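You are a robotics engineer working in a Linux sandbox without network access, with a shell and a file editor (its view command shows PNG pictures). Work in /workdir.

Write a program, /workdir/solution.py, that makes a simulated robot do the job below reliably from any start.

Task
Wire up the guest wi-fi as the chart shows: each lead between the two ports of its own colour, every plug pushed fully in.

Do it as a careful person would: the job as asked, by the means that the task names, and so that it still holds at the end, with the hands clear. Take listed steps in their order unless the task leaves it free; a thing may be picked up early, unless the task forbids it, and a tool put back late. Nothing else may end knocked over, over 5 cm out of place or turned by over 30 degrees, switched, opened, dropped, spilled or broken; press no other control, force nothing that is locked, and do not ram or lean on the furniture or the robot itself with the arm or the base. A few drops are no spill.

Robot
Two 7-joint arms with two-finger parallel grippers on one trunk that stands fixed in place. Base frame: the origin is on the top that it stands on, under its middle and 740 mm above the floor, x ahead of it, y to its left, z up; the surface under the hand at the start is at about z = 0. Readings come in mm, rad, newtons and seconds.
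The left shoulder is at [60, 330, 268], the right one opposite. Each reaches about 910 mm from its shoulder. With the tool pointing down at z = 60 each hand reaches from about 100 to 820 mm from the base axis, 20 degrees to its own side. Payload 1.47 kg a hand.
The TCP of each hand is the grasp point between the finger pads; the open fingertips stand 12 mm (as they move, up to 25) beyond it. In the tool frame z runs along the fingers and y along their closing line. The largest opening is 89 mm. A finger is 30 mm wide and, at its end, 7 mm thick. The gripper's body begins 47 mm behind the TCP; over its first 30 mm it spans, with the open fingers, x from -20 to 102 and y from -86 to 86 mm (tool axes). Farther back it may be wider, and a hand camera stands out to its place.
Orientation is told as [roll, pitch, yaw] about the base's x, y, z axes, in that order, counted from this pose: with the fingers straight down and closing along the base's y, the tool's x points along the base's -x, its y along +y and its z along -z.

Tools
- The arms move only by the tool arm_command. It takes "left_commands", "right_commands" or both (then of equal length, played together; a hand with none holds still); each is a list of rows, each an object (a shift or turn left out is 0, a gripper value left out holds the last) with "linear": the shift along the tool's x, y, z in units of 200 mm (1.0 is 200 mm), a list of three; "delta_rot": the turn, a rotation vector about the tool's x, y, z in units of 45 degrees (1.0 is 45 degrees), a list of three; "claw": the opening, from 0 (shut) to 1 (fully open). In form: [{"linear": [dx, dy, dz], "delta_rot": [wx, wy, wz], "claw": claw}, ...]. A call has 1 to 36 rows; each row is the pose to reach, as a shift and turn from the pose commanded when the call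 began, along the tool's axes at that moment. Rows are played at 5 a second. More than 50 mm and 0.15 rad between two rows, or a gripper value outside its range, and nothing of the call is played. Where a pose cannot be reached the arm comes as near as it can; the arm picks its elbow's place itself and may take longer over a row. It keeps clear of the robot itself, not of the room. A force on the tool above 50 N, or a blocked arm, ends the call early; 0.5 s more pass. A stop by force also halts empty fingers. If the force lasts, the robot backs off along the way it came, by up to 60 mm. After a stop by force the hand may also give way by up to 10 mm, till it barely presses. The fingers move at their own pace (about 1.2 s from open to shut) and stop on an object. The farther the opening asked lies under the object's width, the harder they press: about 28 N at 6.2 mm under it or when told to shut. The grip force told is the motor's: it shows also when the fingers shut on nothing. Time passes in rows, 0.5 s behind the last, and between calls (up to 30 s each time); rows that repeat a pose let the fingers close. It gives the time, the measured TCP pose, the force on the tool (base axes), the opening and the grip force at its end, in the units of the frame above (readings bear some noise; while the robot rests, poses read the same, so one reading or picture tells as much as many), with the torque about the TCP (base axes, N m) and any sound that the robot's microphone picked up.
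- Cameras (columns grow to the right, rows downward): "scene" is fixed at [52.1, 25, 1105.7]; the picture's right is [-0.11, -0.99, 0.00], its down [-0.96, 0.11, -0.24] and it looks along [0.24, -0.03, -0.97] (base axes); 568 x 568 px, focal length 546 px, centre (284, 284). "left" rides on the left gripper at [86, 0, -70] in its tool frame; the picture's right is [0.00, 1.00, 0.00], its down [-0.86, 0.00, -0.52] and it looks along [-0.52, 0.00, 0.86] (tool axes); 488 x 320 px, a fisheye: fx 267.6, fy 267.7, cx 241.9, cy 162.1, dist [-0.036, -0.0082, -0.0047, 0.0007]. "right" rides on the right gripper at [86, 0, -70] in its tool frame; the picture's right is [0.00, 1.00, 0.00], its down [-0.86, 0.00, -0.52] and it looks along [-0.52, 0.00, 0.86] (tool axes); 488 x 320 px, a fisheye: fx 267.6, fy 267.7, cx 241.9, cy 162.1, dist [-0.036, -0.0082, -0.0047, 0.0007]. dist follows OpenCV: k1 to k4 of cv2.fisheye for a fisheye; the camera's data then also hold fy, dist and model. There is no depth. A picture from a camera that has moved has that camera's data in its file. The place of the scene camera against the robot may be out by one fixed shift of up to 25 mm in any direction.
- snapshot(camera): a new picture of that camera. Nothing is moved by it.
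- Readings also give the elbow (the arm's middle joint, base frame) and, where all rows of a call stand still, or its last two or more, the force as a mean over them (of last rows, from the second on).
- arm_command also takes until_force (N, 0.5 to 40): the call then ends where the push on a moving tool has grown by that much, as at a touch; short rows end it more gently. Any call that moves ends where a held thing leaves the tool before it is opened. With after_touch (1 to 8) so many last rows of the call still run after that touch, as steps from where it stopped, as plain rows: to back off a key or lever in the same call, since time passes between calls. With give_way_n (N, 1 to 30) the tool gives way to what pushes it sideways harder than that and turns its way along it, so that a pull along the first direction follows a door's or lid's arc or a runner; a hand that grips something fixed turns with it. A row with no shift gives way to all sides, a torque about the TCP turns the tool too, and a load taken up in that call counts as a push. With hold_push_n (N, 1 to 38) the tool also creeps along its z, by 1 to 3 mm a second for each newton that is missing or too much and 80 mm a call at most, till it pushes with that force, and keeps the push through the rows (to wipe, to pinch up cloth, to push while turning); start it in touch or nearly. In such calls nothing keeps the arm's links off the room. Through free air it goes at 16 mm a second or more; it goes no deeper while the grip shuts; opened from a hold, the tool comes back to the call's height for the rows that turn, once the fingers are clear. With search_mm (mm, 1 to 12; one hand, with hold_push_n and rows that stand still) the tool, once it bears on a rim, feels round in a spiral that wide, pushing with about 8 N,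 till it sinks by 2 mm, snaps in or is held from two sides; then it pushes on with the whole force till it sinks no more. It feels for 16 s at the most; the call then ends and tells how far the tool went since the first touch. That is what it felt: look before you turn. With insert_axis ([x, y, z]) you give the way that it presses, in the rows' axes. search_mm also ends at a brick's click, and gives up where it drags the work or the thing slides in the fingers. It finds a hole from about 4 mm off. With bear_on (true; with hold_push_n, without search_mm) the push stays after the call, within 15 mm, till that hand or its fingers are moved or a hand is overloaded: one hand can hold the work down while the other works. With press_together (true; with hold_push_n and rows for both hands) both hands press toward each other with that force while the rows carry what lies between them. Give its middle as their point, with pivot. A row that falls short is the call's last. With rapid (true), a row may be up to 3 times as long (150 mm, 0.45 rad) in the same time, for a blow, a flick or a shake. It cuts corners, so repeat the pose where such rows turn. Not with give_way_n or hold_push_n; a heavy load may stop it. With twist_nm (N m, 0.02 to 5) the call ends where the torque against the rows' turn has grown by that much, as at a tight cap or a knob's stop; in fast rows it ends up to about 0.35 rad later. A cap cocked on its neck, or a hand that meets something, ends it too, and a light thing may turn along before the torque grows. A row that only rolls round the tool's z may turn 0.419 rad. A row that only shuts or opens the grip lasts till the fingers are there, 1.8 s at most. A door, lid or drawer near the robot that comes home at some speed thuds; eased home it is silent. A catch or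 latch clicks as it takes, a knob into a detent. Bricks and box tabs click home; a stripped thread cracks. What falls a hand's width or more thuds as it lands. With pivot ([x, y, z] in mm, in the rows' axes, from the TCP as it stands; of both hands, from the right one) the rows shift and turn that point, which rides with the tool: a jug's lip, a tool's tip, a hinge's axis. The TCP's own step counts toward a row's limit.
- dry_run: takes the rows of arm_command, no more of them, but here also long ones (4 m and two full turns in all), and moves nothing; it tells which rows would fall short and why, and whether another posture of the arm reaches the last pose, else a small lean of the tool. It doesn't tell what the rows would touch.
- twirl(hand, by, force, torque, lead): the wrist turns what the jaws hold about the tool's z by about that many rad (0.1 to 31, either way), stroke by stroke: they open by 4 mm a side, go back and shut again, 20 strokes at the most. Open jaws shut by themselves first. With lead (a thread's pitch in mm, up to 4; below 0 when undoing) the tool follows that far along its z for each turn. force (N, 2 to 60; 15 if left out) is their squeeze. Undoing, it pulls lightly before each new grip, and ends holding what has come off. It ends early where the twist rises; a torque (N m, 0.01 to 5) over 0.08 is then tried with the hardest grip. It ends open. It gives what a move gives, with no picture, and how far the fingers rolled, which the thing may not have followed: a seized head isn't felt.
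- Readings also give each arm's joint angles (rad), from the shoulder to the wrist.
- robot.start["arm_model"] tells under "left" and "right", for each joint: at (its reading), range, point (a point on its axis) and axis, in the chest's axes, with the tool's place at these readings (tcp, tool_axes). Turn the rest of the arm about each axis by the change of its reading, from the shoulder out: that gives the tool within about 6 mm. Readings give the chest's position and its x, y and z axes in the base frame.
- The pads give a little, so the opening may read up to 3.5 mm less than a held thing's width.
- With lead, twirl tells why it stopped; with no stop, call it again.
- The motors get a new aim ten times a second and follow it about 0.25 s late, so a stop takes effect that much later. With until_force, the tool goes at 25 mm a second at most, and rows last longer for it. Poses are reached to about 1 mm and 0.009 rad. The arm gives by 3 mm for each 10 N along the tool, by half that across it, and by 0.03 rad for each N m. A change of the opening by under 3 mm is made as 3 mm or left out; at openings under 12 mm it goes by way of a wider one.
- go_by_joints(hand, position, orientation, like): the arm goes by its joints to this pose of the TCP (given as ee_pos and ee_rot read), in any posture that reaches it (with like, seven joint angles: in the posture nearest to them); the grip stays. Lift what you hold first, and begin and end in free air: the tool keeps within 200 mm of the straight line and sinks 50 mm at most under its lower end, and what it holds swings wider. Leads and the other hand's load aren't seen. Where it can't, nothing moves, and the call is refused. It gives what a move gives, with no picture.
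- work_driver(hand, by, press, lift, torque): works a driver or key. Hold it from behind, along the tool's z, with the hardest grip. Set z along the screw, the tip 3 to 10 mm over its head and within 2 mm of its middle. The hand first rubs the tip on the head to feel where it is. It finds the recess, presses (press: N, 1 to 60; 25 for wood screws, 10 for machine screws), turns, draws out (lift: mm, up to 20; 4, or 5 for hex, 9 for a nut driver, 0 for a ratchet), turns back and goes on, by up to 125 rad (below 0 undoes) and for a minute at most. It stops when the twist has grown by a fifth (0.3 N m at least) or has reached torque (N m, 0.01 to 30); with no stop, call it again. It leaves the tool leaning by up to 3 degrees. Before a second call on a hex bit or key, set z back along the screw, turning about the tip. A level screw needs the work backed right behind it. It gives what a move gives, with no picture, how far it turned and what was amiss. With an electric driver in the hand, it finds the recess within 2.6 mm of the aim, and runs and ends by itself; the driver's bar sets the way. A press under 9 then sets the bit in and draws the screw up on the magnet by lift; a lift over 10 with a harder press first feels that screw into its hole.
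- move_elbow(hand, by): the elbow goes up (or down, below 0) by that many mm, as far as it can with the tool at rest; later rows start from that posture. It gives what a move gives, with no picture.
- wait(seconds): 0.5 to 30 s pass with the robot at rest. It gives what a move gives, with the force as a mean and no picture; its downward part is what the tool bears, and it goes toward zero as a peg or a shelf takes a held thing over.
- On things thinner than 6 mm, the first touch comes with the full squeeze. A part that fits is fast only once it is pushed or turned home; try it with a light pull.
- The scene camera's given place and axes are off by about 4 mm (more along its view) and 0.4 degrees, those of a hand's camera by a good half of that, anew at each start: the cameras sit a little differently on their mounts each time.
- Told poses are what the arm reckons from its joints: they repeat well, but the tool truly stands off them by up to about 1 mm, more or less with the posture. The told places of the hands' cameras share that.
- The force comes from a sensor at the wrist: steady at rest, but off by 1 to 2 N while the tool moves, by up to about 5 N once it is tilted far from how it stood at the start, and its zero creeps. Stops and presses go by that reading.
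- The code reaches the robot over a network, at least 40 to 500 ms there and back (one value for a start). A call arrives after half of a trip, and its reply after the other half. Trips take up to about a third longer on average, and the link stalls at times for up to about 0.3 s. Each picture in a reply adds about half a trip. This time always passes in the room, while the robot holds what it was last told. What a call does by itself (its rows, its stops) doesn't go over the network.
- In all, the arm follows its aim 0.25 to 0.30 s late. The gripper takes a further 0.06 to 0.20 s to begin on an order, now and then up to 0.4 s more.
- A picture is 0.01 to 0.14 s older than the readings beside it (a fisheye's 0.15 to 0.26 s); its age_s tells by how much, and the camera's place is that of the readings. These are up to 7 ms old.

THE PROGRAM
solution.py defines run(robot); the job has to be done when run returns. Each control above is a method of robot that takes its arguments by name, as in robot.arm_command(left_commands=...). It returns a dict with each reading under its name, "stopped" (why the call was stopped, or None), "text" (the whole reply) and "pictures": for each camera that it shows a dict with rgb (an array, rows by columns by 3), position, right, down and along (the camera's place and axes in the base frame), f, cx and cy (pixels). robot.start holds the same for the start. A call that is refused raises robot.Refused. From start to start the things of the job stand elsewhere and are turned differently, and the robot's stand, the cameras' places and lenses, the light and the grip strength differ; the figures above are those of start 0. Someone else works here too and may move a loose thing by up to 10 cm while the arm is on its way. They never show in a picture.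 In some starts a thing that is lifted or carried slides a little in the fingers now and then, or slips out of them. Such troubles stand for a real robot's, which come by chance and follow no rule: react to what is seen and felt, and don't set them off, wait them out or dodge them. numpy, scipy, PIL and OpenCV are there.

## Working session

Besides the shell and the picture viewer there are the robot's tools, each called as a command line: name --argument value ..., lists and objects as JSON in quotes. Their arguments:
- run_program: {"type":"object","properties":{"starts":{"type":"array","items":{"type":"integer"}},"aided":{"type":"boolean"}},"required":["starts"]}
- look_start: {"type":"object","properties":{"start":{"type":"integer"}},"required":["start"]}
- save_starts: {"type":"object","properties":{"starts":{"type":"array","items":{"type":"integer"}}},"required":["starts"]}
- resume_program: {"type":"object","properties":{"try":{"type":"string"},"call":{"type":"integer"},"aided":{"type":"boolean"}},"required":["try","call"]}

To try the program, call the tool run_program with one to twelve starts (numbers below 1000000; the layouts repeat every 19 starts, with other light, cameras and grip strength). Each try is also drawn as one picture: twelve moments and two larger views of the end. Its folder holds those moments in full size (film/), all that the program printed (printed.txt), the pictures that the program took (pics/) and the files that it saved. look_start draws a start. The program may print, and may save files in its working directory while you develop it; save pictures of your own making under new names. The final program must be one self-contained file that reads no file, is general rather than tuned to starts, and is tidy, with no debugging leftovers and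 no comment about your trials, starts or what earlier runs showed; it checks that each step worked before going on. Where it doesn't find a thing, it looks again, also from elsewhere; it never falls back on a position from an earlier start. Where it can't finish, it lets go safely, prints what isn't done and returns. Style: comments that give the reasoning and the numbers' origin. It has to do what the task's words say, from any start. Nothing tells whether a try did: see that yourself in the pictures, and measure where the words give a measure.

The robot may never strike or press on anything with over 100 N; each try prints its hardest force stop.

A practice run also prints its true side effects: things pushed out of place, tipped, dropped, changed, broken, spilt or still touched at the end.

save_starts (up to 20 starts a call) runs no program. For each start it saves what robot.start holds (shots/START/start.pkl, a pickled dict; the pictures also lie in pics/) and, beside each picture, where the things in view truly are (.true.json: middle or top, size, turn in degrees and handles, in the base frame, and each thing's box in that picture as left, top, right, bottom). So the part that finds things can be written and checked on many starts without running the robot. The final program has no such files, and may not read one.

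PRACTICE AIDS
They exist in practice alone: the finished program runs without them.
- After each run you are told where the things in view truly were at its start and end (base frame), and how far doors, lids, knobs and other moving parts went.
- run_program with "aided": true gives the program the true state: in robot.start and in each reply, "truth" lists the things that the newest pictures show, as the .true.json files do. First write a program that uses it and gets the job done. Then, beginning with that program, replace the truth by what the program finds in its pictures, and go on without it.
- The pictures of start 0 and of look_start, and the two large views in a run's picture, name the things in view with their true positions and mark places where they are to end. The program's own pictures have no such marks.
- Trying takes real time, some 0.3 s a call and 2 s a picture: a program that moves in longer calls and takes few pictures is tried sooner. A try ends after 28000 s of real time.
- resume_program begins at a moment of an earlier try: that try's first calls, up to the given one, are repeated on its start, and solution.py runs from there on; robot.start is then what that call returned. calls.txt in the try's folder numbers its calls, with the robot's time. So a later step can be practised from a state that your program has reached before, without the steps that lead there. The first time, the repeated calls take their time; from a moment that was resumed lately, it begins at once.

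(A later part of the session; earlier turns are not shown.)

run_program --starts '[1,2,3,4,5,7,8,9,11,12,13,17]' --aided true

```text
start 1: the program ran to its end; ended at 1125 s after 623 calls; force stops 0; side effects: none; picture: runs/010_start1/film.png
truly, at the start (base frame, mm): green lead middle [222.0, 155.0, 3.0]; green plug middle [315.0, 222.0, 7.0], turned -85.0 degrees; green plug middle [325.0, 103.0, 7.0], turned -85.0 degrees; yellow lead middle [198.0, 104.0, 4.0]; yellow plug middle [308.0, 140.0, 7.0], turned -103.0 degrees; yellow plug middle [280.0, 24.0, 7.0], turned -104.0 degrees; blue lead middle [249.0, -138.0, 3.0]; blue plug middle [300.0, -23.0, 7.0], turned -58.0 degrees; blue plug middle [374.0, -142.0, 7.0], turned -58.0 degrees; red lead middle [158.0, -185.0, 3.0]; red plug middle [272.0, -113.0, 6.0], turned -94.0 degrees; red plug middle [260.0, -273.0, 6.0], turned -94.0 degrees; white lead middle [154.0, -495.0, 3.0]; white plug middle [242.0, -414.0, 5.0], turned -80.0 degrees; white plug middle [265.0, -542.0, 5.0], turned -80.0 degrees
truly, at the end (base frame, mm): green lead middle [311.0, 231.0, 33.0]; green plug middle [408.0, 280.0, 50.0], turned -91.0 degrees; green plug middle [408.0, 180.0, 50.0], turned -90.0 degrees; yellow lead middle [311.0, 50.0, 32.0]; yellow plug middle [408.0, 100.0, 50.0], turned -90.0 degrees; yellow plug middle [408.0, 0.0, 50.0], turned -90.0 degrees; blue lead middle [292.0, -119.0, 17.0]; blue plug middle [408.0, -75.0, 50.0], turned -91.0 degrees; blue plug middle [382.0, -157.0, 7.0], turned -75.0 degrees; red lead middle [314.0, -273.0, 26.0]; red plug middle [407.0, -146.0, 50.0], turned -88.0 degrees; red plug middle [407.0, -395.0, 50.0], turned -91.0 degrees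; white lead middle [312.0, -384.0, 34.0]; white plug middle [406.0, -295.0, 50.0], turned -90.0 degrees; white plug middle [406.0, -475.0, 50.0], turned -90.0 degrees
green plug: the left arm took another posture than planned
blue plug: the fingers closed to 3.2 mm, which is not its width
blue plug: the fingers closed to 3.2 mm, which is not its width
blue plug: the fingers closed to 2.9 mm, which is not its width
blue plug: the fingers closed to 3.2 mm, which is not its width
blue plug: the fingers closed to 3.2 mm, which is not its width
blue plug: the fingers closed to 3.2 mm, which is not its width
blue plug: the fingers closed to 3.2 mm, which is not its width
blue plug: the fingers closed to 2.9 mm, which is not its width
blue plug: the fingers closed to 3.2 mm, which is not its width
blue plug: the fingers closed to 3.2 mm, which is not its width
blue plug: the fingers closed to 2.9 mm, which is not its width
blue plug: the fingers closed to 3.2 mm, which is not its width
blue plug: the fingers closed to 3.2 mm, which is not its width
blue plug: the fingers closed to 3.2 mm, which is not its width
blue plug: the fingers closed to 2.9 mm, which is not its width
blue plug: the fingers closed to 3.2 mm, which is not its width
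blue plug: the fingers closed to 2.9 mm, which is not its width
blue plug: the fingers closed to 3.2 mm, which is not its width

start 2: the program ran to its end; ended at 620 s after 338 calls; force stops 0; side effects: none; picture: runs/010_start2/film.png
truly, at the start (base frame, mm): green lead middle [204.0, 529.0, 3.0]; green plug middle [319.0, 524.0, 7.0], turned -124.0 degrees; green plug middle [252.0, 424.0, 7.0], turned -124.0 degrees; yellow lead middle [224.0, 332.0, 3.0]; yellow plug middle [340.0, 330.0, 7.0], turned -122.0 degrees; yellow plug middle [276.0, 229.0, 7.0], turned -122.0 degrees; blue lead middle [203.0, 105.0, 3.0]; blue plug middle [292.0, 184.0, 7.0], turned -81.0 degrees; blue plug middle [319.0, 64.0, 7.0], turned -79.0 degrees; red lead middle [195.0, -36.0, 3.0]; red plug middle [330.0, -15.0, 6.0], turned -117.0 degrees; red plug middle [254.0, -156.0, 6.0], turned -117.0 degrees; white lead middle [145.0, -138.0, 4.0]; white plug middle [258.0, -97.0, 5.0], turned -102.0 degrees; white plug middle [230.0, -224.0, 5.0], turned -103.0 degrees
truly, at the end (base frame, mm): green lead middle [312.0, 433.0, 31.0]; green plug middle [408.0, 480.0, 50.0], turned -90.0 degrees; green plug middle [408.0, 380.0, 50.0], turned -90.0 degrees; yellow lead middle [311.0, 250.0, 33.0]; yellow plug middle [408.0, 300.0, 50.0], turned -90.0 degrees; yellow plug middle [408.0, 200.0, 50.0], turned -90.0 degrees; blue lead middle [309.0, 44.0, 30.0]; blue plug middle [408.0, 125.0, 50.0], turned -90.0 degrees; blue plug middle [408.0, -35.0, 50.0], turned -91.0 degrees; red lead middle [315.0, -70.0, 28.0]; red plug middle [406.0, 55.0, 50.0], turned -90.0 degrees; red plug middle [407.0, -195.0, 50.0], turned -90.0 degrees; white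 lead middle [312.0, -184.0, 32.0]; white plug middle [406.0, -95.0, 50.0], turned -90.0 degrees; white plug middle [406.0, -275.0, 50.0], turned -90.0 degrees
yellow plug: it would not go into the yellow network port at y = 300

start 3: the program ran to its end; ended at 721 s after 428 calls; force stops 0; side effects: none; picture: runs/010_start3/film.png
truly, at the start (base frame, mm): green lead middle [128.0, 126.0, 3.0]; green plug middle [222.0, 191.0, 7.0], turned -86.0 degrees; green plug middle [230.0, 72.0, 7.0], turned -86.0 degrees; yellow lead middle [260.0, 44.0, 4.0]; yellow plug middle [373.0, 42.0, 7.0], turned -120.0 degrees; yellow plug middle [313.0, -62.0, 7.0], turned -120.0 degrees; blue lead middle [240.0, -73.0, 3.0]; blue plug middle [353.0, -19.0, 7.0], turned -98.0 degrees; blue plug middle [332.0, -157.0, 7.0], turned -98.0 degrees; red lead middle [253.0, -283.0, 3.0]; red plug middle [357.0, -196.0, 6.0], turned -86.0 degrees; red plug middle [367.0, -356.0, 6.0], turned -86.0 degrees; white lead middle [215.0, -516.0, 3.0]; white plug middle [301.0, -433.0, 5.0], turned -79.0 degrees; white plug middle [327.0, -560.0, 5.0], turned -79.0 degrees
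truly, at the end (base frame, mm): green lead middle [254.0, 154.0, 19.0]; green plug middle [408.0, 180.0, 50.0], turned -90.0 degrees; green plug middle [254.0, 75.0, 7.0], turned -85.0 degrees; yellow lead middle [309.0, 56.0, 34.0]; yellow plug middle [408.0, 100.0, 50.0], turned -90.0 degrees; yellow plug middle [408.0, 0.0, 50.0], turned -90.0 degrees; blue lead middle [286.0, -115.0, 17.0]; blue plug middle [408.0, -75.0, 50.0], turned -90.0 degrees; blue plug middle [367.0, -143.0, 7.0], turned -66.0 degrees; red lead middle [316.0, -268.0, 24.0]; red plug middle [406.0, -145.0, 49.0], turned -90.0 degrees; red plug middle [407.0, -395.0, 50.0], turned -91.0 degrees; white lead middle [312.0, -385.0, 31.0]; white plug middle [406.0, -295.0, 50.0], turned -90.0 degrees; white plug middle [406.0, -475.0, 50.0], turned -90.0 degrees
yellow plug: it would not go into the yellow network port at y = 0
blue plug: it slipped out of the fingers
blue plug: the right arm took another posture than planned

start 4: the program did not end by itself; ended at 408 s after 284 calls; force stops 2, the hardest at 72 N; side effects: none; picture: runs/010_start4/film.png
truly, at the start (base frame, mm): green lead middle [258.0, 230.0, 3.0]; green plug middle [340.0, 310.0, 7.0], turned -77.0 degrees; green plug middle [368.0, 194.0, 7.0], turned -77.0 degrees; yellow lead middle [192.0, 193.0, 4.0]; yellow plug middle [288.0, 257.0, 7.0], turned -88.0 degrees; yellow plug middle [293.0, 137.0, 7.0], turned -87.0 degrees; blue lead middle [253.0, 74.0, 7.0]; blue plug middle [365.0, 136.0, 7.0], turned -97.0 degrees; blue plug middle [348.0, -3.0, 7.0], turned -97.0 degrees; red lead middle [154.0, -57.0, 3.0]; red plug middle [270.0, 13.0, 6.0], turned -95.0 degrees; red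 plug middle [255.0, -147.0, 6.0], turned -95.0 degrees; white lead middle [253.0, -303.0, 3.0]; white plug middle [373.0, -310.0, 5.0], turned -126.0 degrees; white plug middle [297.0, -415.0, 5.0], turned -126.0 degrees
truly, at the end (base frame, mm): green lead middle [296.0, 261.0, 17.0]; green plug middle [376.0, 216.0, 7.0], turned -86.0 degrees; yellow lead middle [317.0, 170.0, 67.0]; yellow plug middle [408.0, 199.0, 50.0], turned -88.0 degrees; yellow plug middle [408.0, 100.0, 50.0], turned -92.0 degrees; blue lead middle [305.0, -40.0, 17.0]; blue plug middle [362.0, 117.0, 7.0], turned -42.0 degrees; blue plug middle [408.0, -135.0, 50.0], turned -90.0 degrees; red lead middle [313.0, -169.0, 32.0]; red plug middle [407.0, -45.0, 50.0], turned -90.0 degrees; red plug middle [407.0, -295.0, 50.0], turned -90.0 degrees; white lead middle [313.0, -284.0, 28.0]; white plug middle [406.0, -195.0, 50.0], turned -90.0 degrees; white plug middle [406.0, -375.0, 49.0], turned -91.0 degrees
green plug: it slipped out of the fingers

start 5: the program ran to its end; ended at 404 s after 263 calls; force stops 0; side effects: none; picture: runs/010_start5/film.png
truly, at the start (base frame, mm): green lead middle [249.0, 302.0, 3.0]; green plug middle [311.0, 399.0, 7.0], turned -64.0 degrees; green plug middle [363.0, 291.0, 7.0], turned -64.0 degrees; yellow lead middle [198.0, 145.0, 3.0]; yellow plug middle [312.0, 160.0, 7.0], turned -114.0 degrees; yellow plug middle [263.0, 50.0, 7.0], turned -114.0 degrees; blue lead middle [255.0, -5.0, 7.0]; blue plug middle [346.0, 77.0, 7.0], turned -80.0 degrees; blue plug middle [370.0, -61.0, 7.0], turned -80.0 degrees; red lead middle [201.0, -73.0, 3.0]; red plug middle [321.0, -11.0, 6.0], turned -99.0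 degrees; red plug middle [297.0, -169.0, 6.0], turned -99.0 degrees; white lead middle [236.0, -333.0, 3.0]; white plug middle [290.0, -226.0, 5.0], turned -59.0 degrees; white plug middle [357.0, -337.0, 5.0], turned -59.0 degrees
truly, at the end (base frame, mm): green lead middle [311.0, 330.0, 33.0]; green plug middle [408.0, 380.0, 50.0], turned -90.0 degrees; green plug middle [408.0, 280.0, 50.0], turned -90.0 degrees; yellow lead middle [311.0, 150.0, 31.0]; yellow plug middle [408.0, 200.0, 50.0], turned -90.0 degrees; yellow plug middle [408.0, 100.0, 50.0], turned -90.0 degrees; blue lead middle [308.0, -50.0, 35.0]; blue plug middle [408.0, 25.0, 50.0], turned -90.0 degrees; blue plug middle [408.0, -135.0, 50.0], turned -90.0 degrees; red lead middle [313.0, -169.0, 31.0]; red plug middle [407.0, -45.0, 50.0], turned -90.0 degrees; red plug middle [407.0, -295.0, 50.0], turned -90.0 degrees; white lead middle [313.0, -284.0, 30.0]; white plug middle [406.0, -195.0, 50.0], turned -90.0 degrees; white plug middle [406.0, -375.0, 50.0], turned -92.0 degrees

start 7: the program ran to its end; ended at 637 s after 362 calls; force stops 0; side effects: none; picture: runs/010_start7/film.png
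truly, at the start (base frame, mm): green lead middle [250.0, 176.0, 3.0]; green plug middle [333.0, 255.0, 7.0], turned -77.0 degrees; green plug middle [359.0, 138.0, 7.0], turned -77.0 degrees; yellow lead middle [160.0, -16.0, 4.0]; yellow plug middle [234.0, 73.0, 7.0], turned -71.0 degrees; yellow plug middle [274.0, -40.0, 7.0], turned -72.0 degrees; blue lead middle [249.0, -20.0, 3.0]; blue plug middle [352.0, 52.0, 7.0], turned -89.0 degrees; blue plug middle [354.0, -88.0, 7.0], turned -89.0 degrees; red lead middle [196.0, -240.0, 3.0]; red plug middle [289.0, -142.0, 6.0], turned -80.0 degrees; red plug middle [317.0, -300.0, 6.0], turned -80.0 degrees; white lead middle [224.0, -456.0, 3.0]; white plug middle [322.0, -387.0, 5.0], turned -88.0 degrees; white plug middle [328.0, -517.0, 5.0], turned -88.0 degrees
truly, at the end (base frame, mm): green lead middle [311.0, 280.0, 33.0]; green plug middle [408.0, 330.0, 50.0], turned -90.0 degrees; green plug middle [408.0, 230.0, 50.0], turned -90.0 degrees; yellow lead middle [311.0, 99.0, 31.0]; yellow plug middle [408.0, 150.0, 50.0], turned -90.0 degrees; yellow plug middle [408.0, 50.0, 50.0], turned -90.0 degrees; blue lead middle [310.0, -105.0, 27.0]; blue plug middle [408.0, -25.0, 50.0], turned -90.0 degrees; blue plug middle [408.0, -185.0, 50.0], turned -90.0 degrees; red lead middle [314.0, -219.0, 31.0]; red plug middle [407.0, -95.0, 50.0], turned -90.0 degrees; red plug middle [407.0, -345.0, 50.0], turned -90.0 degrees; white lead middle [312.0, -335.0, 32.0]; white plug middle [406.0, -245.0, 50.0], turned -89.0 degrees; white plug middle [406.0, -425.0, 50.0], turned -90.0 degrees
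white plug: the right arm took another posture than planned
white plug: the right arm took another posture than planned
red plug: the right arm took another posture than planned
white plug: the right arm took another posture than planned
red plug: the right arm took another posture than planned
white plug: the right arm took another posture than planned

start 8: the program ran to its end; ended at 581 s after 346 calls; force stops 1, the hardest at 54 N; side effects: none; picture: runs/010_start8/film.png
truly, at the start (base frame, mm): green lead middle [232.0, 412.0, 3.0]; green plug middle [347.0, 412.0, 7.0], turned -122.0 degrees; green plug middle [282.0, 307.0, 7.0], turned -123.0 degrees; yellow lead middle [233.0, 262.0, 3.0]; yellow plug middle [293.0, 360.0, 7.0], turned -63.0 degrees; yellow plug middle [348.0, 254.0, 7.0], turned -63.0 degrees; blue lead middle [254.0, 59.0, 3.0]; blue plug middle [372.0, 103.0, 7.0], turned -103.0 degrees; blue plug middle [339.0, -33.0, 7.0], turned -103.0 degrees; red lead middle [233.0, -58.0, 4.0]; red plug middle [311.0, 67.0, 6.0], turned -79.0 degrees; red plug middle [342.0, -90.0, 6.0], turned -79.0 degrees; white lead middle [160.0, -194.0, 3.0]; white plug middle [244.0, -108.0, 5.0], turned -77.0 degrees; white plug middle [274.0, -235.0, 5.0], turned -77.0 degrees
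truly, at the end (base frame, mm): green lead middle [311.0, 389.0, 34.0]; green plug middle [408.0, 480.0, 50.0], turned -90.0 degrees; green plug middle [376.0, 256.0, 9.0], turned -130.0 degrees; yellow lead middle [314.0, 253.0, 26.0]; yellow plug middle [408.0, 300.0, 50.0], turned -90.0 degrees; yellow plug middle [408.0, 200.0, 50.0], turned -89.0 degrees; blue lead middle [309.0, 45.0, 28.0]; blue plug middle [408.0, 125.0, 50.0], turned -90.0 degrees; blue plug middle [408.0, -35.0, 50.0], turned -90.0 degrees; red lead middle [368.0, -67.0, 52.0]; red plug middle [406.0, 55.0, 50.0], turned -89.0 degrees; red plug middle [404.0, -194.0, 50.0], turned -93.0 degrees; white lead middle [314.0, -179.0, 30.0]; white plug middle [405.0, -93.0, 49.0], turned -99.0 degrees; white plug middle [406.0, -275.0, 50.0], turned -90.0 degrees
white plug: it slipped out of the fingers

start 9: the program ran to its end; ended at 719 s after 359 calls; force stops 0; side effects: none; picture: runs/010_start9/film.png
truly, at the start (base frame, mm): green lead middle [221.0, 401.0, 3.0]; green plug middle [325.0, 451.0, 7.0], turned -95.0 degrees; green plug middle [314.0, 332.0, 7.0], turned -95.0 degrees; yellow lead middle [147.0, 58.0, 4.0]; yellow plug middle [222.0, 145.0, 7.0], turned -72.0 degrees; yellow plug middle [260.0, 30.0, 7.0], turned -73.0 degrees; blue lead middle [206.0, 58.0, 3.0]; blue plug middle [321.0, 110.0, 7.0], turned -100.0 degrees; blue plug middle [296.0, -28.0, 7.0], turned -99.0 degrees; red lead middle [236.0, -224.0, 4.0]; red plug middle [305.0, -123.0, 6.0], turned -65.0 degrees; red plug middle [373.0, -268.0, 6.0], turned -65.0 degrees; white lead middle [220.0, -202.0, 3.0]; white plug middle [340.0, -194.0, 5.0], turned -119.0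 degrees; white plug middle [277.0, -308.0, 5.0], turned -119.0 degrees
truly, at the end (base frame, mm): green lead middle [311.0, 330.0, 33.0]; green plug middle [408.0, 380.0, 50.0], turned -90.0 degrees; green plug middle [408.0, 280.0, 50.0], turned -90.0 degrees; yellow lead middle [311.0, 149.0, 33.0]; yellow plug middle [408.0, 200.0, 50.0], turned -90.0 degrees; yellow plug middle [408.0, 100.0, 50.0], turned -89.0 degrees; blue lead middle [309.0, -55.0, 29.0]; blue plug middle [408.0, 25.0, 50.0], turned -91.0 degrees; blue plug middle [408.0, -135.0, 50.0], turned -90.0 degrees; red lead middle [254.0, -227.0, 17.0]; red plug middle [306.0, -125.0, 6.0], turned -69.0 degrees; red plug middle [406.0, -295.0, 50.0], turned -90.0 degrees; white lead middle [261.0, -244.0, 17.0]; white plug middle [406.0, -195.0, 50.0], turned -90.0 degrees; white plug middle [270.0, -377.0, 5.0], turned -128.0 degrees

start 11: the program ran to its end; ended at 569 s after 292 calls; force stops 0; side effects: none; picture: runs/010_start11/film.png
truly, at the start (base frame, mm): green lead middle [188.0, 465.0, 3.0]; green plug middle [282.0, 531.0, 7.0], turned -86.0 degrees; green plug middle [290.0, 411.0, 7.0], turned -86.0 degrees; yellow lead middle [278.0, 207.0, 3.0]; yellow plug middle [373.0, 272.0, 7.0], turned -87.0 degrees; yellow plug middle [379.0, 152.0, 7.0], turned -87.0 degrees; blue lead middle [255.0, 48.0, 3.0]; blue plug middle [315.0, 92.0, 7.0], turned -71.0 degrees; blue plug middle [361.0, -40.0, 7.0], turned -71.0 degrees; red lead middle [117.0, 37.0, 3.0]; red plug middle [235.0, 102.0, 6.0], turned -98.0 degrees; red plug middle [214.0, -57.0, 6.0], turned -98.0 degrees; white lead middle [135.0, -154.0, 3.0]; white plug middle [238.0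, -93.0, 5.0], turned -92.0 degrees; white plug middle [234.0, -222.0, 5.0], turned -92.0 degrees
truly, at the end (base frame, mm): green lead middle [311.0, 430.0, 32.0]; green plug middle [408.0, 480.0, 50.0], turned -90.0 degrees; green plug middle [408.0, 380.0, 50.0], turned -90.0 degrees; yellow lead middle [311.0, 250.0, 32.0]; yellow plug middle [408.0, 300.0, 50.0], turned -90.0 degrees; yellow plug middle [408.0, 200.0, 50.0], turned -90.0 degrees; blue lead middle [335.0, 88.0, 36.0]; blue plug middle [408.0, 125.0, 50.0], turned -90.0 degrees; blue plug middle [408.0, -35.0, 50.0], turned -90.0 degrees; red lead middle [313.0, -69.0, 32.0]; red plug middle [407.0, 55.0, 50.0], turned -89.0 degrees; red plug middle [407.0, -195.0, 50.0], turned -91.0 degrees; white lead middle [313.0, -185.0, 30.0]; white plug middle [406.0, -95.0, 50.0], turned -90.0 degrees; white plug middle [406.0, -275.0, 50.0], turned -90.0 degrees

start 12: the program ran to its end; ended at 704 s after 317 calls; force stops 0; side effects: none; picture: runs/010_start12/film.png
truly, at the start (base frame, mm): green lead middle [241.0, 461.0, 3.0]; green plug middle [355.0, 444.0, 7.0], turned -130.0 degrees; green plug middle [278.0, 352.0, 7.0], turned -130.0 degrees; yellow lead middle [255.0, 127.0, 3.0]; yellow plug middle [367.0, 154.0, 7.0], turned -108.0 degrees; yellow plug middle [330.0, 40.0, 7.0], turned -108.0 degrees; blue lead middle [254.0, -73.0, 3.0]; blue plug middle [362.0, -9.0, 7.0], turned -93.0 degrees; blue plug middle [354.0, -148.0, 7.0], turned -93.0 degrees; red lead middle [163.0, -91.0, 3.0]; red plug middle [284.0, -31.0, 6.0], turned -100.0 degrees; red plug middle [257.0, -190.0, 6.0], turned -101.0 degrees; white lead middle [202.0, -390.0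, 3.0]; white plug middle [260.0, -285.0, 5.0], turned -61.0 degrees; white plug middle [322.0, -398.0, 5.0], turned -61.0 degrees
truly, at the end (base frame, mm): green lead middle [312.0, 336.0, 29.0]; green plug middle [408.0, 380.0, 50.0], turned -90.0 degrees; green plug middle [408.0, 280.0, 50.0], turned -90.0 degrees; yellow lead middle [311.0, 150.0, 33.0]; yellow plug middle [408.0, 200.0, 50.0], turned -90.0 degrees; yellow plug middle [408.0, 100.0, 50.0], turned -90.0 degrees; blue lead middle [310.0, -55.0, 27.0]; blue plug middle [408.0, 25.0, 50.0], turned -90.0 degrees; blue plug middle [408.0, -135.0, 50.0], turned -90.0 degrees; red lead middle [318.0, -163.0, 34.0]; red plug middle [407.0, -45.0, 50.0], turned -89.0 degrees; red plug middle [407.0, -295.0, 50.0], turned -90.0 degrees; white lead middle [313.0, -287.0, 24.0]; white plug middle [405.0, -195.0, 49.0], turned -90.0 degrees; white plug middle [406.0, -375.0, 50.0], turned -90.0 degrees
yellow plug: the left arm took another posture than planned

start 13: the program ran to its end; ended at 490 s after 280 calls; force stops 0; side effects: none; picture: runs/010_start13/film.png
truly, at the start (base frame, mm): green lead middle [171.0, 208.0, 4.0]; green plug middle [251.0, 291.0, 7.0], turned -75.0 degrees; green plug middle [281.0, 176.0, 8.0], turned -74.0 degrees; yellow lead middle [255.0, 134.0, 3.0]; yellow plug middle [367.0, 162.0, 7.0], turned -108.0 degrees; yellow plug middle [331.0, 48.0, 7.0], turned -107.0 degrees; blue lead middle [205.0, -60.0, 3.0]; blue plug middle [322.0, -16.0, 7.0], turned -103.0 degrees; blue plug middle [290.0, -152.0, 7.0], turned -103.0 degrees; red lead middle [241.0, -139.0, 4.0]; red plug middle [364.0, -83.0, 6.0], turned -102.0 degrees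; red plug middle [330.0, -240.0, 6.0], turned -102.0 degrees; white lead middle [200.0, -557.0, 3.0]; white plug middle [238.0, -443.0, 5.0], turned -51.0 degrees; white plug middle [320.0, -544.0, 5.0], turned -51.0 degrees
truly, at the end (base frame, mm): green lead middle [311.0, 230.0, 33.0]; green plug middle [408.0, 280.0, 50.0], turned -90.0 degrees; green plug middle [408.0, 180.0, 50.0], turned -89.0 degrees; yellow lead middle [311.0, 50.0, 33.0]; yellow plug middle [408.0, 100.0, 50.0], turned -90.0 degrees; yellow plug middle [408.0, 0.0, 50.0], turned -90.0 degrees; blue lead middle [309.0, -155.0, 29.0]; blue plug middle [408.0, -75.0, 50.0], turned -90.0 degrees; blue plug middle [408.0, -235.0, 50.0], turned -90.0 degrees; red lead middle [314.0, -270.0, 28.0]; red plug middle [407.0, -145.0, 50.0], turned -90.0 degrees; red plug middle [407.0, -395.0, 50.0], turned -90.0 degrees; white lead middle [313.0, -386.0, 30.0]; white plug middle [406.0, -295.0, 50.0], turned -90.0 degrees; white plug middle [406.0, -475.0, 50.0], turned -90.0 degrees

start 17: the program crashed; ended at 215 s after 126 calls; force stops 0; side effects: none; picture: runs/010_start17/film.png
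truly, at the start (base frame, mm): green lead middle [245.0, 166.0, 3.0]; green plug middle [356.0, 194.0, 7.0], turned -107.0 degrees; green plug middle [322.0, 80.0, 7.0], turned -107.0 degrees; yellow lead middle [154.0, -59.0, 3.0]; yellow plug middle [211.0, 41.0, 7.0], turned -61.0 degrees; yellow plug middle [269.0, -65.0, 7.0], turned -61.0 degrees; blue lead middle [242.0, -8.0, 3.0]; blue plug middle [365.0, 11.0, 7.0], turned -115.0 degrees; blue plug middle [305.0, -116.0, 7.0], turned -115.0 degrees; red lead middle [252.0, -288.0, 3.0]; red plug middle [350.0, -195.0, 6.0], turned -83.0 degrees; red plug middle [370.0, -354.0, 6.0], turned -83.0 degrees; white lead middle [129.0, -493.0, 3.0]; white plug middle [175.0, -382.0, 5.0], turned -55.0 degrees; white plug middle [250.0, -488.0, 5.0], turned -55.0 degrees
truly, at the end (base frame, mm): green lead middle [245.0, 166.0, 3.0]; green plug middle [356.0, 194.0, 7.0], turned -107.0 degrees; green plug middle [322.0, 80.0, 7.0], turned -107.0 degrees; yellow lead middle [269.0, 61.0, 20.0]; yellow plug middle [408.0, 100.0, 50.0], turned -90.0 degrees; yellow plug middle [284.0, -64.0, 7.0], turned -136.0 degrees; blue lead middle [271.0, -45.0, 15.0]; blue plug middle [408.0, -75.0, 50.0], turned -91.0 degrees; blue plug middle [305.0, -116.0, 7.0], turned -113.0 degrees; red lead middle [277.0, -312.0, 15.0]; red plug middle [350.0, -196.0, 6.0], turned -77.0 degrees; red plug middle [407.0, -395.0, 50.0], turned -90.0 degrees; white lead middle [245.0, -489.0, 17.0]; white plug middle [180.0, -376.0, 5.0], turned -11.0 degrees; white plug middle [406.0, -475.0, 50.0], turned -90.0 degrees
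Traceback (most recent call last):
  File "solution.py", line 1253, in run
    try: _run(SPY)
         ~~~~^^^^^
  File "solution.py", line 1248, in <lambda>
    _run=globals().get('run') or (lambda robot:Job(robot).work())
                                               ~~~~~~~~~~~~~~~^^
  File "solution.py", line 1194, in work
    self.carry_out(move)
    ~~~~~~~~~~~~~~^^^^^^
  File "solution.py", line 1057, in carry_out
    self.make_room(arm, move.path)
    ~~~~~~~~~~~~~~^^^^^^^^^^^^^^^^
  File "solution.py", line 826, in make_room
    other.go(*[pose((x, other.side * max(y, needed + 5.0), 190.0), yaw)
    ~~~~~~~~^^^^^^^^^^^^^^^^^^^^^^^^^^^^^^^^^^^^^^^^^^^^^^^^^^^^^^^^^^^
  File "solution.py", line 298, in go
    raise Trouble("the %s arm has no room for this move" % self.name)
<run_path>.Trouble: the right arm has no room for this move
```

```bash
cd /workdir; cat > nt.sh <<'E'
#!/bin/bash
# nt.sh run [from] [to]: compact notes
grep -v "press \|relaxed\|heard: snap'\]\|ERR\| seat " runs/$1/notes.txt | awk -v a=${2:-0} -v b=${3:-99999} '$1>=a && $1<=b' | sed 's/network/n/;s/barrel/b/;s/choose //;s/False/F/;s/True/T/;s/\.0,/,/g;s/  */ /g' | cut -c1-${W:-170}
E
chmod +x nt.sh; ./nt.sh 010_start4; tail -5 runs/010_start4/calls.txt | cut -c1-300; cat runs/010_start4/printed.txt
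```

```text
280 404.9 s snapshot
281 406.4 s arm_command
282 406.4 s snapshot
283 407.9 s arm_command
284 408.0 s snapshot
green plug: it slipped out of the fingersgrep: runs/010_start4/notes.txt: No such file or directory
```

View /workdir/runs/010_start4/film.png

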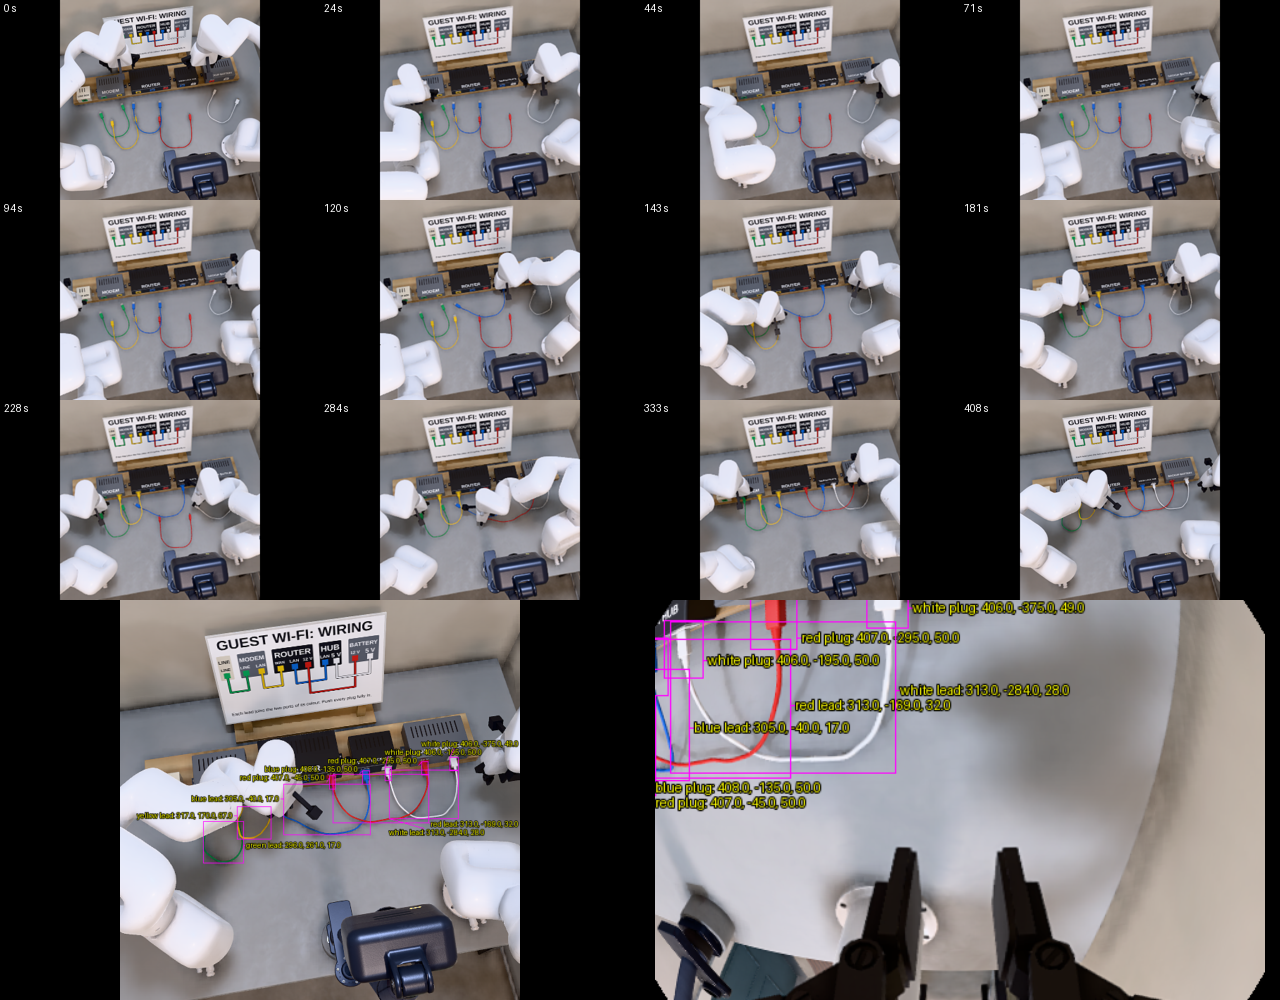

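```bash
cd /workdir && ls -la runs/010_start4 | head; du -sh runs/010_start*/log.pkl; df -h /workdir | tail -1; free -g; cat /sys/fs/cgroup/memory.max /sys/fs/cgroup/memory.events 2>/dev/null; grep -n -i "stop\|force" runs/010_start4/calls.txt | head; sed -n 255,284p runs/010_start4/calls.txt | tr '\n' ';'
```

```text
total 1260
drwxr-xr-x  4 agent agent    4096 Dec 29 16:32 .
drwxr-xr-x 33 agent agent    4096 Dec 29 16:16 ..
-rw-r--r--  1 agent agent    6441 Jan  1  1970 calls.txt
drwxr-xr-x  2 agent agent    4096 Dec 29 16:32 film
-rw-r--r--  1 agent agent 1188279 Jan  1  1970 film.png
drwxr-xr-x  2 agent agent    4096 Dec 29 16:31 pics
-rw-r--r--  1 agent agent      42 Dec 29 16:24 printed.txt
-rw-r--r--  1 agent agent   67544 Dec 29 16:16 solution.py
70M	runs/010_start1/log.pkl
27M	runs/010_start11/log.pkl
28M	runs/010_start12/log.pkl
25M	runs/010_start13/log.pkl
14M	runs/010_start17/log.pkl
26M	runs/010_start2/log.pkl
49M	runs/010_start3/log.pkl
23M	runs/010_start5/log.pkl
32M	runs/010_start7/log.pkl
43M	runs/010_start8/log.pkl
51M	runs/010_start9/log.pkl
/dev/vda        252G  2.5G   79G   3% /
               total        used        free      shared  buff/cache   available
Mem:               3           0           3           0           0           3
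Swap:              0           0           0
255 387.6 s arm_command;256 387.6 s snapshot;257 389.0 s arm_command;258 389.0 s snapshot;259 390.4 s arm_command;260 390.4 s snapshot;261 391.8 s arm_command;262 391.9 s snapshot;263 393.2 s arm_command;264 393.3 s snapshot;265 394.7 s arm_command;266 394.7 s snapshot;267 396.1 s arm_command;268 396.2 s snapshot;269 397.6 s arm_command;270 397.6 s snapshot;271 399.0 s arm_command;272 399.1 s snapshot;273 400.5 s arm_command;274 400.5 s snapshot;275 401.9 s arm_command;276 402.0 s snapshot;277 403.4 s arm_command;278 403.4 s snapshot;279 404.9 s arm_command;280 404.9 s snapshot;281 406.4 s arm_command;282 406.4 s snapshot;283 407.9 s arm_command;284 408.0 s snapshot;
```

```bash
cd /workdir && ./nt.sh 010_start1 0 400; ./nt.sh 010_start3
```

```text
38 52 ports [('g', 415, 179.7, 49.7, 4), ('g', 415.4, 280, 49.3, 3), ('y', 414.7, 99.9, 49.9, 5), ('y', 414.5, -0, 49.5, 6), ('b', 414.5, -75.1, 49.5, 4), ('b', 414.4, -2
47 70 search [('b', 379, -139, 0.89), ('r', 269, -273, 0.92), ('r', 280, -113, 0.79), ('w', 272, -540, 0.98), ('g', 330, 104, 0.95), ('g', 320, 224, 0.86), ('y', 286, 23,
47 70 0.3s right white usb-a [ 272. -540.] yaw 8 sc 0.98 (21, 1.3, 0, F) open 30.0 gc 0.0 cost 1.0 plan 0.0 IN -475 
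49 76 0.2s right white usb-a [ 273. -540.] yaw 9 sc 0.99 (21, 1.3, 0, F) open 30.0 gc 0.0 cost -0.5 plan 0.0 IN -475 fresh
52 82 picked w 16.8 dz -0.8
65 99 0.7s right yellow n [286. 23.] yaw -14 sc 0.88 (21, 1.3, 0, T) open 28.0 gc 0.0 cost 3.4 plan 0.0 IN -0 
67 106 0.2s right yellow n [286. 23.] yaw -13 sc 0.70 (21, 1.3, 0, T) open 28.0 gc 0.0 cost 2.6 plan 0.0 IN -0 fresh
70 112 picked w 14.8 dz -0.5
86 133 0.9s left green n [320. 223.] yaw 7 sc 0.90 (21, 1.3, 0, T) open 28.0 gc 0.0 cost 3.5 plan 0.0 IN 280 
89 139 1.8s left green n [321. 223.] yaw 5 sc 0.91 (21, 1.3, 0, T) open 28.0 gc 0.0 cost 2.0 plan 0.0 IN 280 fresh
92 147 picked w 14.8 dz -0.2
106 165 4.5s left yellow n [337. 172.] yaw 34 sc 0.76 (21, 1.3, 0, F) open 28.0 gc 0.0 cost 3.7 plan 0.0 IN 100 
108 175 1.7s left yellow n [340. 172.] yaw 33 sc 0.70 (21, 1.3, 0, F) open 28.0 gc 0.0 cost 2.5 plan 0.0 IN 100 fresh
111 183 picked w 15.1 dz 0.3
127 203 3.4s right blue n [304. -21.] yaw 31 sc 0.96 (21, 1.3, 0, T) open 28.0 gc 0.0 cost 3.4 plan 0.0 IN -75 
130 215 1.8s right blue n [306. -19.] yaw 31 sc 0.99 (21, 1.3, 0, T) open 20.5 gc 0.8 cost 2.5 plan 0.0 IN -75 fresh
133 223 picked w 14.8 dz -0.1
146 240 5.1s right red b [ 267. -273.] yaw -6 sc 0.95 (21, 1.3, 0.25, T) open 25.0 gc 4.2 cost 6.5 plan 0.0 MOVE 
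148 248 3.3s right red b [ 282. -113.] yaw -4 sc 0.97 (21, 4.8, 0, T) open 25.0 gc 3.0 cost 4.0 plan 0.0 IN -145 
150 253 1.8s right red b [ 284. -113.] yaw -5 sc 0.97 (21, 4.8, 0, T) open 25.0 gc 3.0 cost 2.5 plan 0.0 IN -145 fresh
153 261 picked w 11.9 dz -0.3
166 278 6.5s right red b [ 268. -278.] yaw -23 sc 0.93 (21, 1.3, 0.25, T) open 25.0 gc 4.2 cost 6.6 plan 0.0 MOVE 
168 287 3.2s right red b [ 270. -277.] yaw -20 sc 0.98 (21, 1.3, 0.25, T) open 25.0 gc 4.2 cost 4.9 plan 0.0 MOVE fresh
171 297 picked w 11.9 dz -0.5
173 303 # ["stopped in row 2 (right hand): the force on the tool changed by as much as was asked; the commanded pose now lies on the row's line, as far along as the tool 
177 307 1.8s right red b [ 280. -196.] yaw -4 sc 0.95 (21, 4.8, 0, T) open 25.0 gc 3.0 cost 4.1 plan 0.0 IN -395 
179 310 1.7s right red b [ 280. -195.] yaw -1 sc 0.99 (21, 4.8, 0, T) open 25.0 gc 3.0 cost 2.4 plan 0.0 IN -395 fresh
182 318 picked w 11.9 dz -0.5
194 335 4.5s left green n [335. 90.] yaw -41 sc 0.86 (30, 1.3, 0, T) open 28.0 gc 5.0 cost 6.6 plan 1.2 MOVE 
195 341 PRINT green plug: the left arm took another posture than planned
199 345 0.9s right white usb-c [ 257. -390.] yaw 41 sc 0.84 (21, 1.3, 0.25, F) open 26.0 gc 4.2 cost 7.9 plan 5.5 MOVE 
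202 351 0.3s right white usb-c [ 253. -395.] yaw 44 sc 1.00 (21, 1.3, 0.25, F) open 26.0 gc 4.2 cost 6.2 plan 7.3 MOVE fresh
205 357 picked w 12.8 dz 0.7
213 370 1.8s right white usb-c [ 318. -273.] yaw 40 sc 0.93 (21, 4.8, 0, T) open 26.0 gc 3.0 cost 4.5 plan 2.5 IN -295 
216 378 0.1s right white usb-c [ 318. -273.] yaw 42 sc 0.95 (21, 4.8, 0, T) open 26.0 gc 3.0 cost 2.4 plan 0.0 IN -295 fresh
219 384 picked w 12.8 dz -0.1
231 400 42.3s left green n [334. 92.] yaw -37 sc 0.78 (21, 1.3, -0.15, T) open 28.0 gc 4.9 cost 8.6 plan 4.1 MOVE 
234 403 0.4s right blue n [ 382. -138.] yaw 28 sc 0.95 (46, 1.3, -0.25, T) open 23.0 gc 7.0 cost 14.0 plan 4.1 MOVE 
238 410 0.1s left green n [334. 91.] yaw -43 sc 0.66 (46, 1.3, 0, T) open 23.0 gc 12.5 cost 18.6 plan 0.0 MOVE 
240 413 11.8s left green n [335. 91.] yaw -40 sc 0.69 (46, 1.3, 0, T) open 23.0 gc 12.5 cost 17.0 plan 0.0 MOVE fresh
243 436 picked w 3.5 dz 0.4
249 448 1.5s left green n [323. 178.] yaw -19 sc 0.78 (21, 1.3, 0, T) open 28.0 gc 0.0 cost 1.5 plan 0.0 IN 180 
251 452 3.1s left green n [324. 177.] yaw -18 sc 0.96 (30, 1.3, 0, T) open 28.0 gc 5.0 cost 4.6 plan 0.0 MOVE fresh
254 463 picked w 15.1 dz 0.4
260 474 4.1s left green n [328. 215.] yaw -13 sc 0.72 (30, 1.3, 0, T) open 28.0 gc 5.0 cost 7.0 plan 0.0 MOVE 
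262 484 2.9s left green n [329. 215.] yaw -11 sc 0.97 (30, 1.3, 0, T) open 28.0 gc 5.0 cost 4.5 plan 0.0 MOVE fresh
265 494 picked w 15.1 dz 0.7
271 505 0.4s left green n [304. 166.] yaw -31 sc 0.74 (21, 1.3, 0, T) open 28.0 gc 0.0 cost 2.1 plan 1.3 IN 180 
274 509 0.1s left green n [304. 165.] yaw -30 sc 0.98 (21, 1.3, 0, T) open 28.0 gc 0.0 cost -0.7 plan 0.0 IN 180 fresh
277 516 picked w 14.8 dz 0.1
291 537 0.9s right blue n [ 382. -141.] yaw 23 sc 0.80 (46, 1.3, -0.25, F) open 23.0 gc 7.0 cost 15.0 plan 5.1 MOVE 
296 547 choose: none 0.0s
311 573 search [('w', 291, -319, 0.5), ('w', 305, -173, 0.49), ('b', 382, -141, 0.9)]
311 573 0.3s right blue n [ 382. -141.] yaw 25 sc 0.90 (46, 1.3, -0.25, T) open 23.0 gc 7.0 cost 14.7 plan 5.2 MOVE 
314 580 choose: none 0.0s
327 600 search [('b', 383, -138, 0.91), ('w', 385, -134, 0.57), ('w', 417, 115, 0.52), ('w', 383, 284, 0.52)]
327 600 0.6s right blue n [ 383. -138.] yaw 30 sc 0.91 (46, 1.3, -0.25, T) open 23.0 gc 7.0 cost 14.4 plan 5.6 MOVE 
331 606 choose: none 0.0s
331 606 choose: none 0.0s
348 628 search [('w', 278, -319, 0.46), ('b', 382, -142, 0.86)]
348 628 0.3s right blue n [ 382. -142.] yaw 23 sc 0.86 (46, 1.3, -0.25, T) open 23.0 gc 7.0 cost 14.5 plan 4.5 MOVE 
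351 633 choose: none 0.0s
351 633 choose: none 0.0s
361 649 search [('b', 382, -138, 0.86), ('w', 409, -147, 0.56)]
361 649 0.3s right blue n [ 382. -138.] yaw 31 sc 0.86 (46, 1.3, -0.25, T) open 23.0 gc 7.0 cost 14.4 plan 3.9 MOVE 
364 655 choose: none 0.0s
364 655 choose: none 0.0s
377 674 search [('w', 276, -322, 0.48), ('w', 263, -381, 0.46), ('b', 382, -139, 0.94)]
377 674 0.3s right blue n [ 382. -139.] yaw 29 sc 0.94 (46, 1.3, -0.25, T) open 23.0 gc 7.0 cost 14.1 plan 4.2 MOVE 
380 678 choose: none 0.0s
380 678 choose: none 0.0s
394 700 search [('b', 382, -138, 0.91), ('w', 385, -134, 0.59), ('w', 385, 284, 0.54)]
394 700 0.4s right blue n [ 382. -138.] yaw 29 sc 0.91 (46, 1.3, -0.25, T) open 23.0 gc 7.0 cost 14.2 plan 4.1 MOVE 
396 704 choose: none 0.0s
396 704 choose: none 0.0s
34 44 ports [('g', 414.6, 179.9, 50.1, 4), ('g', 414.7, 279.9, 50, 3), ('y', 414.5, 100, 50.4, 6), ('y', 414.7, 0.2, 50.2, 6), ('b', 414.3, -234.9, 50.1, 3), ('b', 414.8,
43 65 search [('b', 338, -160, 0.8), ('r', 375, -357, 0.85), ('r', 364, -198, 0.82), ('w', 335, -560, 0.98), ('w', 309, -433, 0.81), ('y', 319, -67, 0.89), ('y', 379, 37,
43 65 1.9s right yellow n [379. 37.] yaw -29 sc 0.85 (21, 1.3, 0, F) open 28.0 gc 0.0 cost 1.8 plan 0.0 IN 100 
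46 74 0.2s right yellow n [380. 38.] yaw -30 sc 0.71 (21, 1.3, 0, F) open 28.0 gc 0.0 cost 0.9 plan 0.0 IN 100 fresh
49 80 picked w 14.7 dz 0.4
64 99 0.3s right blue n [358. -19.] yaw -8 sc 0.97 (21, 1.3, 0, F) open 28.0 gc 0.0 cost 2.5 plan 0.0 IN -75 
66 102 0.2s right blue n [360. -19.] yaw -9 sc 0.99 (21, 1.3, 0, F) open 28.0 gc 0.0 cost 0.9 plan 0.0 IN -75 fresh
69 108 picked w 14.7 dz 0.6
81 123 0.2s right yellow n [322. -95.] yaw -45 sc 0.81 (21, 1.3, 0, F) open 28.0 gc 0.0 cost 1.4 plan 0.0 IN 0 
83 126 0.2s right yellow n [324. -96.] yaw -43 sc 0.74 (21, 1.3, 0, F) open 28.0 gc 0.0 cost 0.2 plan 0.0 IN 0 fresh
86 132 picked w 14.7 dz 0.8
97 148 FEEL [ 6.5 -0.7 3.2] F [-42. -2.4 -2.2] rot [-9. 42. 12.] w 15.2
98 165 # ['the right tool went since the first touch: [-0.4, 0.6, -0.7]']
107 176 FEEL [6.3 0. 2.6] F [-46.2 -1.4 -0.3] rot [-59. 18. 48.] w 15.2
108 178 # ['the right tool went since the first touch: [-0.2, 1.4, -0.2]', 'stopped in row 1 (right hand): it sank and bears again, or is held from two sides; the command
121 194 PRINT yellow plug: it would not go into the yellow n port at y = 0
123 199 # ["stopped in row 2 (right hand): the force on the tool changed by as much as was asked; the commanded pose now lies on the row's line, as far along as the tool 
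127 202 0.2s right yellow n [309. -6.] yaw -26 sc 0.74 (21, 1.3, 0, F) open 28.0 gc 0.0 cost 1.7 plan 0.0 IN 0 
129 205 0.2s right yellow n [311. -6.] yaw -25 sc 0.70 (21, 1.3, 0, F) open 28.0 gc 0.0 cost 0.4 plan 0.0 IN 0 fresh
132 211 picked w 14.7 dz 0.4
146 229 0.4s right white usb-a [ 335. -560.] yaw 10 sc 0.98 (21, 1.3, 0, F) open 30.0 gc 0.0 cost 3.3 plan 3.2 IN -475 
149 237 0.2s right white usb-a [ 335. -559.] yaw 10 sc 0.99 (21, 1.3, 0, F) open 30.0 gc 0.0 cost 0.9 plan 0.0 IN -475 fresh
152 243 picked w 16.8 dz 0.6
165 260 0.2s right white usb-c [ 308. -431.] yaw 4 sc 0.99 (21, 1.3, 0, F) open 26.0 gc 0.0 cost 0.8 plan 0.0 IN -295 
167 262 0.2s right white usb-c [ 309. -432.] yaw 4 sc 1.00 (21, 1.3, 0, F) open 26.0 gc 0.0 cost -0.8 plan 0.0 IN -295 fresh
170 268 picked w 13.1 dz 0.4
184 287 0.2s right red b [ 374. -356.] yaw 3 sc 0.92 (21, 1.3, 0, F) open 25.0 gc 0.0 cost 1.7 plan 4.5 IN -395 
187 290 0.2s right red b [ 375. -356.] yaw 3 sc 0.85 (21, 1.3, 0, F) open 25.0 gc 0.0 cost 0.6 plan 5.1 IN -395 fresh
190 296 picked w 12.0 dz -0.4
204 313 0.3s right red b [ 364. -196.] yaw 12 sc 0.93 (21, 1.3, 0, F) open 25.0 gc 0.0 cost 4.2 plan 4.9 IN -145 
207 322 0.1s right red b [ 366. -194.] yaw 12 sc 0.89 (21, 1.3, 0, F) open 25.0 gc 0.0 cost 1.6 plan 0.0 IN -145 fresh
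210 329 picked w 12.0 dz 0.3
223 345 0.2s left green n [226. 196.] yaw 8 sc 0.78 (21, 1.3, 0.25, T) open 28.0 gc 4.2 cost 6.7 plan 0.0 MOVE 
225 348 0.1s left green n [228. 193.] yaw 5 sc 0.62 (21, 1.3, 0.25, T) open 28.0 gc 4.2 cost 5.9 plan 0.0 MOVE fresh
228 354 picked w 14.7 dz -0.4
235 365 0.1s right blue n [ 336. -157.] yaw -12 sc 0.83 (21, 1.3, 0, F) open 28.0 gc 0.0 cost 1.2 plan 0.0 IN -235 
237 368 0.2s left green n [278. 161.] yaw -6 sc 0.75 (21, 1.3, 0, T) open 28.0 gc 0.0 cost 2.2 plan 1.1 IN 180 
240 370 0.1s left green n [280. 160.] yaw -7 sc 0.96 (21, 1.3, 0, T) open 28.0 gc 0.0 cost -0.4 plan 0.0 IN 180 fresh
243 377 picked w 15.2 dz -0.3
255 392 0.1s right blue n [ 335. -157.] yaw -13 sc 0.84 (21, 1.3, 0, F) open 28.0 gc 0.0 cost 1.2 plan 0.0 IN -235 
257 394 0.1s right blue n [ 338. -158.] yaw -9 sc 1.00 (30, 1.3, 0, F) open 28.0 gc 5.0 cost 7.5 plan 0.0 MOVE fresh
259 399 # ["stopped in row 2 (right hand): the force on the tool changed by as much as was asked; the commanded pose now lies on the row's line, as far along as the tool 
261 402 picked w 15.2 dz 4.3
262 403 # ['stopped in row 3 (right hand): the held thing left the tool; the commanded pose is now the measured one']
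262 403 PRINT blue plug: it slipped out of the fingers
267 408 choose: none 0.0s
282 431 search [('w', 291, -320, 0.47), ('b', 371, -139, 0.91), ('w', 390, -127, 0.46)]
282 431 2.5s right blue n [ 371. -139.] yaw 22 sc 0.91 (21, 1.3, -0.22, T) open 28.0 gc 4.4 cost 8.2 plan 2.4 MOVE 
283 440 PRINT blue plug: the right arm took another posture than planned
287 443 choose: none 0.0s
301 465 search [('b', 373, -140, 0.9), ('w', 327, -338, 0.49), ('w', 270, 77, 0.5)]
301 465 1.9s right blue n [ 373. -140.] yaw 26 sc 0.90 (21, 1.3, -0.25, F) open 28.0 gc 4.6 cost 12.4 plan 2.3 MOVE 
305 476 choose: none 0.0s
305 476 choose: none 0.0s
323 505 search [('g', 244, 67, 0.49), ('b', 371, -139, 0.86)]
323 505 3.7s right blue n [ 371. -139.] yaw 21 sc 0.86 (21, 1.3, -0.25, F) open 28.0 gc 4.6 cost 9.9 plan 3.5 MOVE 
326 518 choose: none 0.0s
326 518 1.7s left green n [244. 67.] yaw -17 sc 0.49 (46, 1.3, 0, T) open 23.0 gc 6.5 cost 14.3 plan 5.3 MOVE 
330 526 choose: none 0.0s
330 526 choose: none 0.0s
339 545 search [('b', 371, -140, 0.83), ('g', 244, 73, 0.52), ('w', 271, 81, 0.46), ('w', 383, -149, 0.46)]
339 545 2.0s right blue n [ 371. -140.] yaw 28 sc 0.83 (21, 1.3, -0.25, F) open 24.0 gc 5.0 cost 10.4 plan 3.5 MOVE 
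342 555 choose: none 0.0s
342 555 3.0s left green n [244. 73.] yaw -9 sc 0.52 (46, 1.3, 0, T) open 15.5 gc 11.2 cost 19.1 plan 5.3 MOVE 
345 564 choose: none 0.0s
345 564 choose: none 0.0s
359 586 search [('w', 292, -320, 0.53), ('b', 371, -139, 0.9)]
359 586 3.7s right blue n [ 371. -139.] yaw 21 sc 0.90 (21, 4.8, -0.15, T) open 28.0 gc 6.4 cost 9.7 plan 2.5 MOVE 
362 596 choose: none 0.0s
362 596 choose: none 0.0s
375 615 search [('b', 373, -140, 0.9), ('w', 331, -340, 0.53), ('w', 269, 77, 0.51)]
375 615 2.3s right blue n [ 373. -140.] yaw 27 sc 0.90 (21, 1.3, -0.25, F) open 28.0 gc 4.6 cost 12.5 plan 2.3 MOVE 
379 624 choose: none 0.0s
379 624 choose: none 0.0s
397 653 search [('g', 245, 67, 0.52), ('b', 372, -139, 0.86)]
397 653 3.3s right blue n [ 372. -139.] yaw 21 sc 0.86 (21, 1.3, -0.25, F) open 28.0 gc 4.6 cost 9.8 plan 3.5 MOVE 
400 665 choose: none 0.0s
400 665 1.3s left green n [245. 67.] yaw -15 sc 0.52 (46, 1.3, 0, T) open 23.0 gc 6.5 cost 14.1 plan 5.1 MOVE 
404 672 choose: none 0.0s
404 672 2.2s left green n [247. 74.] yaw -6 sc 0.46 (21, 1.3, 0, T) open 28.0 gc 8.0 cost 19.3 plan 2.9 MOVE 
408 678 choose: none 0.0s
408 678 choose: none 0.0s
417 696 search [('b', 371, -139, 0.82), ('g', 245, 74, 0.5)]
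417 696 2.6s right blue n [ 371. -139.] yaw 28 sc 0.82 (21, 1.3, -0.25, F) open 28.0 gc 4.6 cost 10.1 plan 3.5 MOVE 
420 708 choose: none 0.0s
420 708 1.2s left green n [245. 74.] yaw -7 sc 0.50 (46, 1.3, 0, T) open 15.5 gc 10.2 cost 18.0 plan 4.8 MOVE 
424 714 choose: none 0.0s
424 714 2.2s left green n [247. 74.] yaw -6 sc 0.46 (21, 1.3, 0, T) open 28.0 gc 8.0 cost 19.2 plan 2.8 MOVE 
428 721 choose: none 0.0s
428 721 choose: none 0.0s
```

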